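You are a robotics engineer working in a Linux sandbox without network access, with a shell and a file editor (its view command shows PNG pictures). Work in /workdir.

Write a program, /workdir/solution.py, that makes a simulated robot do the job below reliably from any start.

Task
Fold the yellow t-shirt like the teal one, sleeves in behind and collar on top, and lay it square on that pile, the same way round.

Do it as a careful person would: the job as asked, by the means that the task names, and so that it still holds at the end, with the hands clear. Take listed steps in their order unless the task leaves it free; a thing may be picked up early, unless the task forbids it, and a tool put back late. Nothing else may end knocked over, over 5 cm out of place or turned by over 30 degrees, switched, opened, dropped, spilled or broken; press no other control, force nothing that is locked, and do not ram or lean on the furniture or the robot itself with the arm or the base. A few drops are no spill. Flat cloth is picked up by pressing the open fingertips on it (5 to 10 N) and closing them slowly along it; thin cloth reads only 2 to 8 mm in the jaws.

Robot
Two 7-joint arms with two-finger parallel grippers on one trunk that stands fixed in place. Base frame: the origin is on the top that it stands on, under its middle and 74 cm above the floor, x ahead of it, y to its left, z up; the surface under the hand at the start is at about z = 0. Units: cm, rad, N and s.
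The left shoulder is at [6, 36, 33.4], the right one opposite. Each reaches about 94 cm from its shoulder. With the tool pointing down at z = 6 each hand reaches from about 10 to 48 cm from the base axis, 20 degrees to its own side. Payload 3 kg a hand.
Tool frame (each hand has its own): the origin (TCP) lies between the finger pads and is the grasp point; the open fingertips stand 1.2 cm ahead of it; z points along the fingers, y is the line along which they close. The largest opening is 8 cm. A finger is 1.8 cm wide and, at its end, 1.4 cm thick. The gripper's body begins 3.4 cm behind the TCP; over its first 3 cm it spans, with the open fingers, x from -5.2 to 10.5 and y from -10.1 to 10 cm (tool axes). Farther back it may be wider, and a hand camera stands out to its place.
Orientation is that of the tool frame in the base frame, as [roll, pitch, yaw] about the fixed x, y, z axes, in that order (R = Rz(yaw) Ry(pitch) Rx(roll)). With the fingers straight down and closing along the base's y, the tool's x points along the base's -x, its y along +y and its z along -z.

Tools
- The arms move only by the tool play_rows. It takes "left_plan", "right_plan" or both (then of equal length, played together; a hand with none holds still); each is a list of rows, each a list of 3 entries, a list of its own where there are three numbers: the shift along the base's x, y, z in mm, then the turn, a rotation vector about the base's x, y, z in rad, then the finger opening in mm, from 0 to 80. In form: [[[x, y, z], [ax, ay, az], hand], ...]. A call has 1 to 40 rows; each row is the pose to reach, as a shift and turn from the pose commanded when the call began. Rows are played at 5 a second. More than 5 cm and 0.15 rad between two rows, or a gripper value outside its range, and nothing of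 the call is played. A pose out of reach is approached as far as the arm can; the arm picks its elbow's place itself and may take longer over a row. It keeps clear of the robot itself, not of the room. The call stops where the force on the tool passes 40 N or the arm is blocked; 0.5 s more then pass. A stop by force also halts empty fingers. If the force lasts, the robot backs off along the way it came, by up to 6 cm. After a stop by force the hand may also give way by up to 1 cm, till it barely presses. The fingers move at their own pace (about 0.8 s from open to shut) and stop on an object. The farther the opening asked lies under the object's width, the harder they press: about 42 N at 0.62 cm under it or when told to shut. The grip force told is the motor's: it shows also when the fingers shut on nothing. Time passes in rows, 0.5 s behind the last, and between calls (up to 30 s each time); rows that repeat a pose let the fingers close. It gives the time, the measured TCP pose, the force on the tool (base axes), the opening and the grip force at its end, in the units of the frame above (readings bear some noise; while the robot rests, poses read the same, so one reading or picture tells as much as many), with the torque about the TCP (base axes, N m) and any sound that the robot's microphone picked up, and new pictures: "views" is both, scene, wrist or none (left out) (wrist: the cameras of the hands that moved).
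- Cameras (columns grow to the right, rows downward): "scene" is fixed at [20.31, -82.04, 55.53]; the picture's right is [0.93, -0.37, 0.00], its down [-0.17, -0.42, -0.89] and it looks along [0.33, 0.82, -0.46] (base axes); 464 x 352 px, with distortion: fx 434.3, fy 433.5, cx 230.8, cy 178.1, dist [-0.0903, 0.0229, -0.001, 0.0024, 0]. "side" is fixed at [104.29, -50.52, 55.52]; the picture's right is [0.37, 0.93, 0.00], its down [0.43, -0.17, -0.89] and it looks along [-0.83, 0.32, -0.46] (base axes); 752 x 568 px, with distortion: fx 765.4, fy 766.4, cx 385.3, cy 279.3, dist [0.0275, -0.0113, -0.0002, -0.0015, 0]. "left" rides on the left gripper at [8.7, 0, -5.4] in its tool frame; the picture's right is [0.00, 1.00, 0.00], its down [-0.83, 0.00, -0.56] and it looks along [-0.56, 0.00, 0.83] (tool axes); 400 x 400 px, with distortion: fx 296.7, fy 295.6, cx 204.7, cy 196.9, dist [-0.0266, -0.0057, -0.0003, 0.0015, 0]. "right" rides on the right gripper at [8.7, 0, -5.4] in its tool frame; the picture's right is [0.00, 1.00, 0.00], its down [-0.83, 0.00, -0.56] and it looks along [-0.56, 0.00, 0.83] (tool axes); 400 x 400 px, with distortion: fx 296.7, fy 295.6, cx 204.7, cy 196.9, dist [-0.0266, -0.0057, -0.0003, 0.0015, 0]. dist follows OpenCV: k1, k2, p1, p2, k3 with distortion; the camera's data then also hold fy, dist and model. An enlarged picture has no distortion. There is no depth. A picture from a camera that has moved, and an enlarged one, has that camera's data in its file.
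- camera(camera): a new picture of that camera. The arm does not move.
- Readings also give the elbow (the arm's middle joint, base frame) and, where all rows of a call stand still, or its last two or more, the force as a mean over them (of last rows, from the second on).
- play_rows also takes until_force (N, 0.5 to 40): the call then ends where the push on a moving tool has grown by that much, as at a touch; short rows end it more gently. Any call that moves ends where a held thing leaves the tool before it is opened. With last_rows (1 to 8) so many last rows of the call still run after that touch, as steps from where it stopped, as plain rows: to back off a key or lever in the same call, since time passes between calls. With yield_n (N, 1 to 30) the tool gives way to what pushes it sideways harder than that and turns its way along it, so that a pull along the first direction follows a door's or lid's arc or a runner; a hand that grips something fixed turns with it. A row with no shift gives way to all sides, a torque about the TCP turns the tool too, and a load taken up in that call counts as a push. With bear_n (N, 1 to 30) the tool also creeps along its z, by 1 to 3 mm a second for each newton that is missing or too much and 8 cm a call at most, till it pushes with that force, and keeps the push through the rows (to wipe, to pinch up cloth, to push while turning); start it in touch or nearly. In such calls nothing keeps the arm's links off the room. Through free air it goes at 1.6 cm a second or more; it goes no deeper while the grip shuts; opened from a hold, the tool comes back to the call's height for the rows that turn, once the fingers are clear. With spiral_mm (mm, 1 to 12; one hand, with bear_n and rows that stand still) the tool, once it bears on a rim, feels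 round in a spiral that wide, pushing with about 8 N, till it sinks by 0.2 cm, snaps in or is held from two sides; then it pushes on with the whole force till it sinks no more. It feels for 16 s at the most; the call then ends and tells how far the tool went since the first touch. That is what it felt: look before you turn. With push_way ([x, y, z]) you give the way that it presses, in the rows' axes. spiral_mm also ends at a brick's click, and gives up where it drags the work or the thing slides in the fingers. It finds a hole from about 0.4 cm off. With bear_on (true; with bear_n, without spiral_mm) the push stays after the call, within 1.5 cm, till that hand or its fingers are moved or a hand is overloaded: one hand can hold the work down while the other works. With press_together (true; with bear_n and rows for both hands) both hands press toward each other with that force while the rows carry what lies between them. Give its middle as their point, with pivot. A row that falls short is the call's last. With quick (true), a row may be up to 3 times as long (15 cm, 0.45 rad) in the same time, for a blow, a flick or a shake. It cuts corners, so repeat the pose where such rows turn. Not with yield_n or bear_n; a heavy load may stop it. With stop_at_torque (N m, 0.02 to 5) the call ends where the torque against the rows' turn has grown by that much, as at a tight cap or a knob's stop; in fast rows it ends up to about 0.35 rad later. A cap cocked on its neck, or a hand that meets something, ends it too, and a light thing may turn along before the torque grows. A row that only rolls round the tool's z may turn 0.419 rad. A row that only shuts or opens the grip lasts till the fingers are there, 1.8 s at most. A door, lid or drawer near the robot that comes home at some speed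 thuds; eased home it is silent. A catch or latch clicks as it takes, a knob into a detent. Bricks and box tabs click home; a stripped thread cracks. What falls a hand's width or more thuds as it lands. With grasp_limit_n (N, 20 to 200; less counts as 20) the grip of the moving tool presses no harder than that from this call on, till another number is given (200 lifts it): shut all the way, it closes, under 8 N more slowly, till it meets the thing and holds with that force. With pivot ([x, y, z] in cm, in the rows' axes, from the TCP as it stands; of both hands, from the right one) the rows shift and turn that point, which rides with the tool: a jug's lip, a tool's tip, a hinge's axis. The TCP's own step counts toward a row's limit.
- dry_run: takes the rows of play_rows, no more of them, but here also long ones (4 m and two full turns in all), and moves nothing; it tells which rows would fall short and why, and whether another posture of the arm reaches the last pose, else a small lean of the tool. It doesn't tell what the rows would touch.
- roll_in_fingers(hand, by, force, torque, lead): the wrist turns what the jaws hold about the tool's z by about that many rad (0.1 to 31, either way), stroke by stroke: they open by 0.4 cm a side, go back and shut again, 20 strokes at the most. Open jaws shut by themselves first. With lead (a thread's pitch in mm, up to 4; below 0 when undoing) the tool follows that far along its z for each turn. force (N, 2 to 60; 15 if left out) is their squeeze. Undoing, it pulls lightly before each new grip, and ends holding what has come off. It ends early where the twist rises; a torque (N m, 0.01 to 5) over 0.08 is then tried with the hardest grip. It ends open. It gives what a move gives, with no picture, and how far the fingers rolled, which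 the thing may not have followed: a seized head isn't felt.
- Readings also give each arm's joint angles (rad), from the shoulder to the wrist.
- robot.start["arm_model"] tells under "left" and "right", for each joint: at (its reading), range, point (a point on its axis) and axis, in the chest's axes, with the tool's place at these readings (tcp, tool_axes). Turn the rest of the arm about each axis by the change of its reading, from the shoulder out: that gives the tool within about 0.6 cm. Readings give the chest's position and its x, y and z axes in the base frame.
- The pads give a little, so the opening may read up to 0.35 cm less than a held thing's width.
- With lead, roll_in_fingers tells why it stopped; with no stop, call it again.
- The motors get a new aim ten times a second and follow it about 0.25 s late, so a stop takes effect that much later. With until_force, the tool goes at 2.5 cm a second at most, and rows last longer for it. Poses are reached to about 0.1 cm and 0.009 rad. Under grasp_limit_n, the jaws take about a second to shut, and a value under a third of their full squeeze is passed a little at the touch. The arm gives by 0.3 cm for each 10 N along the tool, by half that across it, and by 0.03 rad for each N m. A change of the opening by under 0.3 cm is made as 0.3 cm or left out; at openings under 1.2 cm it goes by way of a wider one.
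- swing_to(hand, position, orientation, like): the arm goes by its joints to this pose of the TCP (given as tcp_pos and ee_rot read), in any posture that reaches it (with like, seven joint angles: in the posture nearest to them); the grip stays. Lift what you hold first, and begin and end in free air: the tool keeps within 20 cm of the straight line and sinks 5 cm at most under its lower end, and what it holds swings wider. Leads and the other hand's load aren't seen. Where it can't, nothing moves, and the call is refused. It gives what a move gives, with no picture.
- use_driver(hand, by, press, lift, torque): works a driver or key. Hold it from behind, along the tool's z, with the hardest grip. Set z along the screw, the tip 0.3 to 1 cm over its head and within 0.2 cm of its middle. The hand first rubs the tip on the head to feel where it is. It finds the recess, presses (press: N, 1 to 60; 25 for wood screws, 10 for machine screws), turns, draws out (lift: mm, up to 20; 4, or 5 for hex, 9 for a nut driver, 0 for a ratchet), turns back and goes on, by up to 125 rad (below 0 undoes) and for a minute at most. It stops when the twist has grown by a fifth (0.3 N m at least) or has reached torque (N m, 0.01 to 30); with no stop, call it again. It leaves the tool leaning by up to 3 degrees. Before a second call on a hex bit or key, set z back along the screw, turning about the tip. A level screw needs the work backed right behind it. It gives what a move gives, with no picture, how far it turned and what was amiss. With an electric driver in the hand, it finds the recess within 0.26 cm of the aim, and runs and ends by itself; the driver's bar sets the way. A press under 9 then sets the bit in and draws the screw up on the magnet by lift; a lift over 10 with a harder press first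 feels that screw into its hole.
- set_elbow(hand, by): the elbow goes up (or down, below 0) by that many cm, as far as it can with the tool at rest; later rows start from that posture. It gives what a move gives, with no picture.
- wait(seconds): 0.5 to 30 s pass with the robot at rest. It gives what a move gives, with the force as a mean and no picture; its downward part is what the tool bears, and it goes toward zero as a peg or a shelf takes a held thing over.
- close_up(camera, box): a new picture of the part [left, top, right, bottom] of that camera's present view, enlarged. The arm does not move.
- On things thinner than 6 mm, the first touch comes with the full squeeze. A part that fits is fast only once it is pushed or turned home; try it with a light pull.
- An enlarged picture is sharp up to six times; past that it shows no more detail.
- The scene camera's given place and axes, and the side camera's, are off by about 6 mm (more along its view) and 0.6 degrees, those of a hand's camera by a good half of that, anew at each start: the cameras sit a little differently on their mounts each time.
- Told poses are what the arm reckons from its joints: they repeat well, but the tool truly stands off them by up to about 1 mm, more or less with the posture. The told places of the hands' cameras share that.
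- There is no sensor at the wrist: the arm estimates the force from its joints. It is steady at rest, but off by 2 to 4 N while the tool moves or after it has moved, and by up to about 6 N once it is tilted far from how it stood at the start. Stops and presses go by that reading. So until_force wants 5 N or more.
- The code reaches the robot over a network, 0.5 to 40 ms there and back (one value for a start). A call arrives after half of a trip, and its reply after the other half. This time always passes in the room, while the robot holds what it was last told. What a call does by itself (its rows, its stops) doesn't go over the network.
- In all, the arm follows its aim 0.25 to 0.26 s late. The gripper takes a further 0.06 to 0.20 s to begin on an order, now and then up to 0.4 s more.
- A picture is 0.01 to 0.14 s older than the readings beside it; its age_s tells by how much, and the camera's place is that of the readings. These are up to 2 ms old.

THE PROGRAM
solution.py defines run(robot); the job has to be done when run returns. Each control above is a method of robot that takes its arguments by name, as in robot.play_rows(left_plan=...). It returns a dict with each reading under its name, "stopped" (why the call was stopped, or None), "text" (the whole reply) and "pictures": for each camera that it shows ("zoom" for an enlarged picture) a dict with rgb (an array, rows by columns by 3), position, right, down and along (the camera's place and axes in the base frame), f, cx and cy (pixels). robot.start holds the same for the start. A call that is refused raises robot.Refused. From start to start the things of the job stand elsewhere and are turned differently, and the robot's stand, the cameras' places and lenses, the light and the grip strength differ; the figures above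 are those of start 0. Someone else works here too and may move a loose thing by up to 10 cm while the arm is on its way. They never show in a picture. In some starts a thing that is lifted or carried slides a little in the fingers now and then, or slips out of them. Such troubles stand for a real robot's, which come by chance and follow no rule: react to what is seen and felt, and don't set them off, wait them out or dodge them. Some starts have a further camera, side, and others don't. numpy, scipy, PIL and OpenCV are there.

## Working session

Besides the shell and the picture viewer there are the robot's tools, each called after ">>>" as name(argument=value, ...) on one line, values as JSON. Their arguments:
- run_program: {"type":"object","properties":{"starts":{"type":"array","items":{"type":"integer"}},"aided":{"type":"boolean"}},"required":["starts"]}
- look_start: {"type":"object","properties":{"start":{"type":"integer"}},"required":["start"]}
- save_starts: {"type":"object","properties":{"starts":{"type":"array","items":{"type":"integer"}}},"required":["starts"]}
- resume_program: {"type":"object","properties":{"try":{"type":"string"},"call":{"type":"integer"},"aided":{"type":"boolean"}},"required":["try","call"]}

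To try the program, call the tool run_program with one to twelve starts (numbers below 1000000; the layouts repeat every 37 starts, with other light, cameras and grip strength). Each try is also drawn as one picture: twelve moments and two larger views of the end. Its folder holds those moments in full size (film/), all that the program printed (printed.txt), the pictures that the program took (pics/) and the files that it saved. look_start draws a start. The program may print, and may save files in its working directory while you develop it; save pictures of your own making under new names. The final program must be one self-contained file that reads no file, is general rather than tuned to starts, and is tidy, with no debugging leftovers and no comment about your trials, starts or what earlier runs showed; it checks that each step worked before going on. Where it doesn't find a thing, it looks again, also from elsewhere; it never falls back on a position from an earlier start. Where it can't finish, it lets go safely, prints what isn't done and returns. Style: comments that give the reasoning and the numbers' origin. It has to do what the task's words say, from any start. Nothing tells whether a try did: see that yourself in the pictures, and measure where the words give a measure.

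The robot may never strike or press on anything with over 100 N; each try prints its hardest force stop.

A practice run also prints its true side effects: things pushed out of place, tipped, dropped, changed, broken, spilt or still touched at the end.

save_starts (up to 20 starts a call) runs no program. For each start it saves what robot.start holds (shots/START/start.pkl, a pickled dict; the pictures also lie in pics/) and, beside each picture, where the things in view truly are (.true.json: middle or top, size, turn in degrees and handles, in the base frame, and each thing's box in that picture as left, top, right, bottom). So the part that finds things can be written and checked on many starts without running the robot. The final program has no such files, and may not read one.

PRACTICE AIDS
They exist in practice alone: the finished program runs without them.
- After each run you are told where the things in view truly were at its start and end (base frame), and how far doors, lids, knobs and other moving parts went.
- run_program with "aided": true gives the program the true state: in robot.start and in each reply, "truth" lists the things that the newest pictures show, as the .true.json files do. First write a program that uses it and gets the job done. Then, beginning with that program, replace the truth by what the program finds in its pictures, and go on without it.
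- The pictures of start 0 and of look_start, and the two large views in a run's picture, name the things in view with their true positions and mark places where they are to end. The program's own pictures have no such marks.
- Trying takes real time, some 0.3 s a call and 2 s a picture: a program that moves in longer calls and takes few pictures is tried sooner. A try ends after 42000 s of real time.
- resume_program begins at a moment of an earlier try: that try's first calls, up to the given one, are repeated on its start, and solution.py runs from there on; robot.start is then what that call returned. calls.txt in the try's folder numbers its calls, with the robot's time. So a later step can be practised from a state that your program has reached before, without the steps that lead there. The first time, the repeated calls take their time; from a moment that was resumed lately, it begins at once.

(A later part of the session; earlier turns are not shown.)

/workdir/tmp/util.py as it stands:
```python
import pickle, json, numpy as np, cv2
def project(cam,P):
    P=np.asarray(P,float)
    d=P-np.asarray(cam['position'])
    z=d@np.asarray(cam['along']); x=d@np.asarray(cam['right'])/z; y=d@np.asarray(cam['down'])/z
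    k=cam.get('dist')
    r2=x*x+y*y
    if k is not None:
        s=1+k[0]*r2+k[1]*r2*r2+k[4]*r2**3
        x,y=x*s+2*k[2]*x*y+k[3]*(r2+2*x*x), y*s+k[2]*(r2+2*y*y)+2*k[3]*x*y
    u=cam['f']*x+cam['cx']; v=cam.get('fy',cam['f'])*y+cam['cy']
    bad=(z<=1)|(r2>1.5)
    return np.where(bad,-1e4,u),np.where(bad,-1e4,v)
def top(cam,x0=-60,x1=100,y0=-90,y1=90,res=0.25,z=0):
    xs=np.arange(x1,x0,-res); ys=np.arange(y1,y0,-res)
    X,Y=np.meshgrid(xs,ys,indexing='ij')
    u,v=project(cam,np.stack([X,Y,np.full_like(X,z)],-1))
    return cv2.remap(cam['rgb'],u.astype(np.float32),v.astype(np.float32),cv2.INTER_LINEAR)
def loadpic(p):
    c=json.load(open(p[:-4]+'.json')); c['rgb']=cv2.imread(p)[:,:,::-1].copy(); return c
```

```bash
cd /workdir && for s in 3 4 12 0 9 11 21 30 15 5; do echo == $s; grep -E -A9 '^LOOK side PICS' runs/019_start$s/log.txt | grep -E 'LOOK side PICS|half-laid|^area|^tops' | cut -c1-330; done; grep -E 'strip collar|packet size|LANDED|LOOK (packet|landed) TRUTH' runs/019_start{9,11,30}/log.txt | cut -c1-420
```

```text
== 3
LOOK side PICS 058
area 1135 print 0.0
half-laid flaw 0.59 worst 1.19 near [8.6, 9.5, 9.8, 10.1, 10.3, 10.4, 10.4, 10.5, 10.6, 10.7, 10.8, 10.4] bottom [-44.2, -43.7, -43.3, -43.2, -42.3, -42.7, -43.2] far [13.9, 14.5, 15.0, 15.6, 16.0, 16.2, 16.4]
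tops [(0.17, -1)] corners [(0.38, [65.9, -12.4]), (0.66, [51.4, -27.4]), (1.0, [18.4, -17.1]), (1.0, [34.3, 16.5])]
== 4
LOOK side PICS 056
area 1064 print 0.0
half-laid flaw 0.49 worst 1.07 near [7.0, 7.2, 7.7, 7.9, 8.1, 8.3, 8.6, 8.9, 9.2, 9.2, 9.3, 9.2] bottom [-42.9, -43.3, -43.2, -42.4, -42.8, -42.8, -43.4] far [15.0, 15.3, 15.7, 15.9, 16.1, 16.2, 16.2]
tops [(0.13, -1)] corners [(0.37, [53.7, -27.6]), (0.72, [33.9, 16.1]), (0.97, [20.6, -17.2]), (1.12, [66.7, -11.1])]
LOOK side PICS 107
area 1169 print 0.0
half-laid flaw 0.34 worst 3.63 near [16.4, 15.4, 14.0, 12.7, 11.2, 9.9, 8.8, 8.5, 9.0, 10.1, 9.4, 7.0] bottom [-42.2, -42.4, -42.7, -42.8, -42.9, -43.2, -43.4] far [16.1, 16.2, 16.2, 16.3, 16.4, 16.4, 16.3]
tops [(0.33, 1)] corners [(0.43, [58.4, -10.3]), (0.56, [42.0, -38.9]), (0.73, [32.2, 12.3]), (1.3, [11.4, -10.5])]
== 12
LOOK side PICS 073
area 1095 print 0.0
half-laid flaw 0.57 worst 1.14 near [10.0, 10.1, 10.1, 10.1, 10.1, 9.9, 9.8, 9.9, 10.0, 10.0, 10.3, 10.5] bottom [-43.8, -43.1, -42.6, -42.4, -42.3, -42.0, -42.2] far [14.6, 14.7, 14.7, 14.9, 15.5, 15.7, 15.8]
tops [(0.26, -1)] corners [(0.3, [43.1, -32.9]), (0.47, [62.5, -18.6]), (0.99, [35.7, 13.8]), (1.08, [14.6, -16.8])]
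LOOK side PICS 106
area 1077 print 0.0
tops [(0.49, -1)] corners [(0.3, [62.5, -17.7]), (0.3, [35.0, -31.9]), (0.81, [35.7, 13.4]), (0.83, [17.9, -17.3])]
== 0
LOOK side PICS 070
area 1160 print 0.0
half-laid flaw 0.68 worst 1.37 near [10.6, 10.4, 10.3, 10.2, 9.7, 9.6, 9.3, 9.3, 9.3, 9.0, 9.0, 8.5] bottom [-43.8, -43.4, -43.1, -42.9, -42.6, -42.4, -41.9] far [19.9, 20.1, 18.9, 18.0, 17.2, 15.6, 14.8]
tops [(0.36, -1)] corners [(0.35, [53.0, -13.3]), (0.48, [38.3, 15.3]), (0.67, [35.3, -32.6]), (0.81, [6.2, -13.3])]
== 9
LOOK side PICS 074
area 1177 print 0.0
half-laid flaw 0.37 worst 0.74 near [9.2, 9.1, 9.1, 9.2, 9.2, 9.2, 9.1, 9.0, 8.9, 9.0, 9.1, 9.0] bottom [-43.7, -43.7, -43.6, -43.7, -43.5, -43.6, -43.6] far [16.5, 16.6, 16.5, 16.6, 16.6, 16.8, 16.8]
== 11
LOOK side PICS 072
area 1173 print 0.0
half-laid flaw 0.38 worst 0.75 near [9.1, 9.0, 9.0, 9.0, 9.0, 8.9, 8.9, 8.7, 8.5, 8.5, 8.6, 8.4] bottom [-43.7, -43.8, -43.7, -43.9, -43.7, -43.7, -43.6] far [16.7, 16.8, 16.7, 16.7, 16.8, 16.8, 16.8]
== 21
LOOK side PICS 104
area 1139 print 0.0
half-laid flaw 0.6 worst 1.2 near [8.6, 8.8, 8.8, 8.6, 8.7, 8.6, 8.7, 8.7, 8.9, 9.2, 9.3, 9.5] bottom [-44.3, -44.0, -43.7, -43.6, -43.4, -43.3, -43.0] far [16.1, 16.1, 16.1, 16.2, 16.3, 16.4, 16.5]
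tops [(0.25, -1)] corners [(0.33, [27.5, -24.0]), (0.46, [49.8, -33.1]), (0.67, [27.7, 9.7]), (0.92, [64.8, 6.8])]
== 30
LOOK side PICS 107
area 1114 print 0.0
half-laid flaw 0.4 worst 0.79 near [9.1, 9.3, 9.4, 9.6, 9.7, 9.7, 9.6, 9.4, 9.3, 9.4, 9.1, 9.2] bottom [-43.2, -42.9, -42.8, -42.8, -42.7, -42.8, -42.7] far [16.2, 16.2, 16.3, 16.3, 16.4, 16.3, 16.3]
== 15
LOOK side PICS 071
area 1190 print 0.0
half-laid flaw 0.69 worst 1.39 near [10.5, 10.5, 10.5, 10.6, 10.7, 10.8, 10.6, 10.5, 10.4, 10.4, 10.4, 10.1] bottom [-43.6, -43.4, -43.1, -42.7, -42.1, -41.4, -40.4] far [16.9, 20.2, 19.4, 18.6, 17.5, 16.4, 15.1]
tops [(0.2, -1)] corners [(0.24, [13.0, -4.5]), (0.3, [43.2, 4.6]), (0.66, [59.7, -15.4]), (1.2, [34.6, -41.9])]
== 5
LOOK side PICS 102
area 1141 print 0.0
half-laid flaw 0.83 worst 4.51 near [9.6, 12.0, 14.1, 15.7, 17.3, 18.1, 17.2, 7.3, 7.1, 7.1, 6.9, 6.5] bottom [-41.7, -42.2, -44.0, -45.1, -45.2, -42.0, -36.3] far [10.6, 12.1, 13.7, 15.1, 16.3, 17.6, 18.9]
tops [(0.31, 1), (0.4, 1)] corners [(0.29, [60.2, 8.9]), (0.33, [35.3, 28.2]), (0.76, [15.5, 15.3]), (0.9, [28.8, -17.5])]
runs/019_start9/log.txt:strip collar 0.14 [-0.68, 0.01] -0.01 edges [[9.1, 9.1, 9.0, 9.0, 9.1, 9.3, 9.2, 9.0, 8.9, 8.9, 9.2, 9.0], [9.2, 9.2, 9.1, 9.2, 9.2, 9.1, 9.1, 9.1, 9.0, 9.2, 9.1, 8.9]] bottom [-43.13, -43.17]
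runs/019_start9/log.txt:LOOK packet TRUTH [[11.3, -18.1, 0.6], [22.1, -25.1, 1.6], [15.9, -11.7, 1.5], [23.0, -17.9, 0.6]] neck [15.6, -23.1, 0.2] open 0.28 top 4.1 corners [[21.6, -28.1, 0.5], [35.1, -12.5, 1.0], [21.6, -0.9, 1.9], [8.6, -15.4, 2.6]]
runs/019_start9/log.txt:packet size [19.28, 21.37] right [9.7, 9.4, 9.4, 9.4, 9.5, 9.3, 9.2] left [-9.6, -9.4, -9.5, -9.3, -9.4, -9.4, -9.5] fold [-10.7, -10.6, -10.4, -10.5, -10.3, -10.2, -9.9] top [10.2, 10.1, 9.4, 9.7, 10.5, 10.5, 9.7]
runs/019_start9/log.txt:LOOK landed TRUTH [[37.6, -36.4, 0.6], [47.6, -48.0, 1.6], [37.8, -40.9, 2.2], [43.1, -45.4, 4.0]] neck [46.9, -40.0, 0.2] open 0.28 top 7.4 corners [[52.8, -46.5, 0.8], [39.0, -32.9, 0.1], [25.1, -45.2, 5.9], [37.8, -59.4, 6.7]]
runs/019_start9/log.txt:packet size [20.64, 21.27] right [9.2, 9.4, 10.0, 10.1, 10.1, 10.0, 9.7] left [-10.1, -9.3, -9.5, -9.6, -10.1, -10.5, -9.8] fold [-10.4, -10.5, -10.7, -10.5, -10.4, -10.4, -10.3] top [9.1, 9.9, 9.7, 9.3, 9.4, 10.7, 10.0]
runs/019_start9/log.txt:LANDED off [0.78, 8.56] turn -2.83
runs/019_start9/log.txt:LOOK landed TRUTH [[33.8, -41.9, 3.3], [41.9, -54.2, 3.8], [33.4, -45.8, 4.9], [37.1, -52.0, 5.8]] neck [40.6, -47.4, 0.5] open 0.27 top 7.5 corners [[46.8, -53.4, 2.5], [34.4, -38.8, 2.7], [19.1, -50.9, 5.4], [29.9, -65.4, 5.7]]
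runs/019_start9/log.txt:packet size [20.58, 22.75] right [10.2, 9.4, 9.3, 9.7, 10.2, 10.0, 9.9] left [-9.5, -9.2, -9.7, -10.3, -10.2, -9.9, -9.5] fold [-11.2, -10.3, -9.8, -9.3, -8.9, -10.4, -10.4] top [8.7, 9.1, 8.5, 8.4, 8.5, 10.0, 11.1]
runs/019_start9/log.txt:LANDED off [0.31, -1.43] turn -11.87
runs/019_start11/log.txt:strip collar 0.13 [-0.27, -0.14] -0.02 edges [[9.0, 9.1, 9.1, 9.0, 9.0, 8.9, 8.9, 8.8, 8.7, 8.7, 8.8, 8.6], [9.2, 9.1, 9.2, 9.0, 9.0, 8.7, 8.7, 8.6, 8.8, 8.8, 8.7, 8.7]] bottom [-43.56, -43.33]
runs/019_start11/log.txt:LOOK packet TRUTH [[7.2, -13.2, 0.6], [13.2, -19.0, 0.4], [14.6, -7.4, 0.9], [21.4, -13.7, 0.9]] neck [12.3, -17.1, 0.2] open 0.26 top 3.9 corners [[32.9, -10.9, 1.7], [21.7, 2.8, 1.7], [5.8, -9.5, 2.5], [16.5, -22.7, 0.5]]
runs/019_start11/log.txt:packet size [18.6, 21.38] right [9.4, 9.2, 9.2, 9.2, 9.1, 9.1, 9.2] left [-9.2, -9.1, -9.2, -9.3, -9.2, -9.1, -9.2] fold [-10.7, -10.7, -10.6, -10.5, -10.5, -10.4, -10.3] top [10.2, 10.1, 9.7, 9.6, 9.5, 10.5, 10.6]
runs/019_start11/log.txt:LOOK landed TRUTH [[31.9, -23.2, 1.0], [42.5, -34.5, 0.3], [32.4, -31.3, 0.5], [38.0, -37.3, 2.9]] neck [42.5, -30.1, 0.2] open 0.28 top 8.4 corners [[33.6, -48.3, 5.5], [47.9, -35.7, 0.8], [30.7, -23.0, 0.8], [21.4, -36.2, 5.7]]
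runs/019_start11/log.txt:packet size [21.82, 21.07] right [9.1, 9.3, 9.7, 10.4, 10.9, 10.9, 10.5] left [-9.3, -9.1, -9.7, -10.3, -10.7, -10.9, -10.9] fold [-9.3, -9.6, -10.0, -10.3, -10.4, -10.5, -10.3] top [9.1, 9.8, 10.6, 9.7, 9.6, 10.2, 10.6]
runs/019_start11/log.txt:LANDED off [-0.5, 12.31] turn -1.63
runs/019_start11/log.txt:LOOK landed TRUTH [[27.9, -29.8, 1.5], [37.6, -41.9, 1.0], [28.0, -37.8, 1.1], [32.4, -44.6, 4.2]] neck [36.6, -38.3, 0.2] open 0.27 top 8.0 corners [[25.7, -56.5, 6.1], [39.8, -40.5, 0.7], [25.7, -29.6, 0.7], [15.4, -43.5, 6.0]]
runs/019_start11/log.txt:packet size [21.17, 20.75] right [8.5, 8.5, 9.4, 10.1, 9.7, 9.4, 10.1] left [-8.8, -9.2, -9.1, -9.5, -9.6, -10.3, -11.0] fold [-9.0, -9.5, -10.0, -10.4, -10.2, -9.8, -9.6] top [9.8, 9.5, 10.4, 9.3, 9.3, 10.4, 7.6]
runs/019_start11/log.txt:LANDED off [0.66, 1.5] turn -4.95
runs/019_start11/log.txt:LOOK landed TRUTH [[27.6, -30.4, 1.6], [37.3, -42.5, 1.0], [27.7, -38.2, 1.1], [31.8, -45.0, 4.4]] neck [35.6, -38.9, 0.2] open 0.27 top 7.6 corners [[25.2, -57.2, 5.9], [39.8, -43.8, 2.6], [25.4, -30.0, 0.8], [14.7, -44.0, 5.5]]
runs/019_start11/log.txt:packet size [21.23, 20.51] right [8.6, 8.3, 9.4, 10.1, 9.7, 9.2, 10.1] left [-8.7, -9.3, -9.3, -9.6, -9.6, -10.2, -10.9] fold [-9.8, -10.0, -10.1, -10.1, -10.2, -10.0, -9.8] top [8.6, 8.7, 9.2, 8.8, 9.2, 10.1, 9.2]
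runs/019_start11/log.txt:LANDED off [0.83, 0.83] turn -5.38
runs/019_start30/log.txt:strip collar 0.25 [-0.69, 0.78] -0.01 edges [[8.2, 8.3, 8.5, 8.6, 8.7, 8.7, 8.5, 8.5, 8.3, 8.3, 8.2, 8.5], [8.0, 8.2, 8.5, 8.7, 8.7, 8.7, 8.6, 8.6, 8.6, 8.5, 8.4, 8.0]] bottom [-43.05, -43.13]
runs/019_start30/log.txt:LOOK packet TRUTH [[36.6, -36.9, 2.8], [46.9, -38.2, 2.0], [33.2, -32.4, 1.9], [42.0, -30.2, 0.9]] neck [44.4, -38.8, 0.2] open 0.24 top 5.4 corners [[48.9, -37.2, 0.2], [39.7, -18.9, 2.4], [25.6, -28.6, 2.3], [33.3, -42.0, 3.8]]
runs/019_start30/log.txt:packet size [17.96, 20.03] right [9.1, 8.9, 8.8, 8.8, 8.7, 8.7, 8.6] left [-8.9, -9.0, -8.9, -8.8, -8.7, -8.7, -8.4] fold [-10.0, -10.1, -10.0, -9.6, -9.6, -9.4, -9.1] top [9.0, 10.1, 9.8, 8.8, 9.5, 8.6, 7.9]
runs/019_start30/log.txt:LOOK landed TRUTH [[33.3, -31.9, 0.1], [44.3, -45.0, 0.2], [32.0, -39.2, 3.0], [38.1, -41.8, 2.3]] neck [42.5, -35.8, 0.2] open 0.26 top 9.8 corners [[46.7, -42.3, 1.2], [35.3, -30.3, 0.5], [21.8, -41.4, 6.1], [33.7, -53.7, 8.0]]
runs/019_start30/log.txt:packet size [20.08, 21.11] right [9.2, 9.2, 8.7, 9.3, 9.8, 9.7, 9.4] left [-9.3, -9.0, -9.0, -9.0, -10.2, -9.4, -9.0] fold [-9.5, -10.1, -10.5, -10.5, -10.2, -9.9, -9.4] top [7.8, 9.4, 9.7, 9.3, 9.5, 10.2, 10.1]
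runs/019_start30/log.txt:LANDED off [-0.01, 13.58] turn -2.19
runs/019_start30/log.txt:LOOK landed TRUTH [[24.6, -38.9, 4.5], [36.7, -48.9, 5.7], [22.3, -47.1, 5.5], [28.5, -49.3, 5.1]] neck [32.3, -42.2, 4.5] open 0.28 top 9.1 corners [[24.0, -62.1, 7.6], [37.5, -50.4, 4.4], [23.6, -37.1, 5.1], [11.7, -51.8, 6.1]]
runs/019_start30/log.txt:packet size [20.78, 23.75] right [8.6, 9.0, 9.3, 9.5, 10.0, 10.2, 10.4] left [-8.5, -9.1, -9.5, -10.2, -10.3, -10.2, -9.9] fold [-10.9, -11.3, -11.5, -11.9, -11.8, -11.1, -11.0] top [8.9, 10.0, 11.2, 10.8, 10.7, 11.0, 11.9]
runs/019_start30/log.txt:LANDED off [-1.31, 2.29] turn 6.44
runs/019_start30/log.txt:LOOK landed TRUTH [[24.1, -39.2, 4.8], [36.1, -50.1, 6.1], [21.4, -48.2, 5.5], [27.5, -50.5, 5.1]] neck [31.3, -44.5, 4.3] open 0.27 top 8.7 corners [[22.3, -63.7, 6.4], [37.1, -51.6, 4.9], [21.5, -38.2, 3.4], [10.4, -52.1, 8.1]]
runs/019_start30/log.txt:packet size [21.14, 21.44] right [8.7, 9.4, 9.1, 9.7, 10.1, 10.2, 10.2] left [-8.9, -9.1, -9.2, -9.8, -10.1, -10.2, -9.9] fold [-10.2, -10.5, -10.7, -10.4, -10.3, -10.2, -9.9] top [8.7, 9.5, 10.5, 9.9, 9.7, 10.3, 10.2]
runs/019_start30/log.txt:LANDED off [-1.37, -0.39] turn 2.81
```

```bash
cd /workdir && python tmp/watch.py 'LOOK side' 6 250 runs/019_start{3,4,12,0,9,11,21,30,15,5}
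```

```text
(no output)
```

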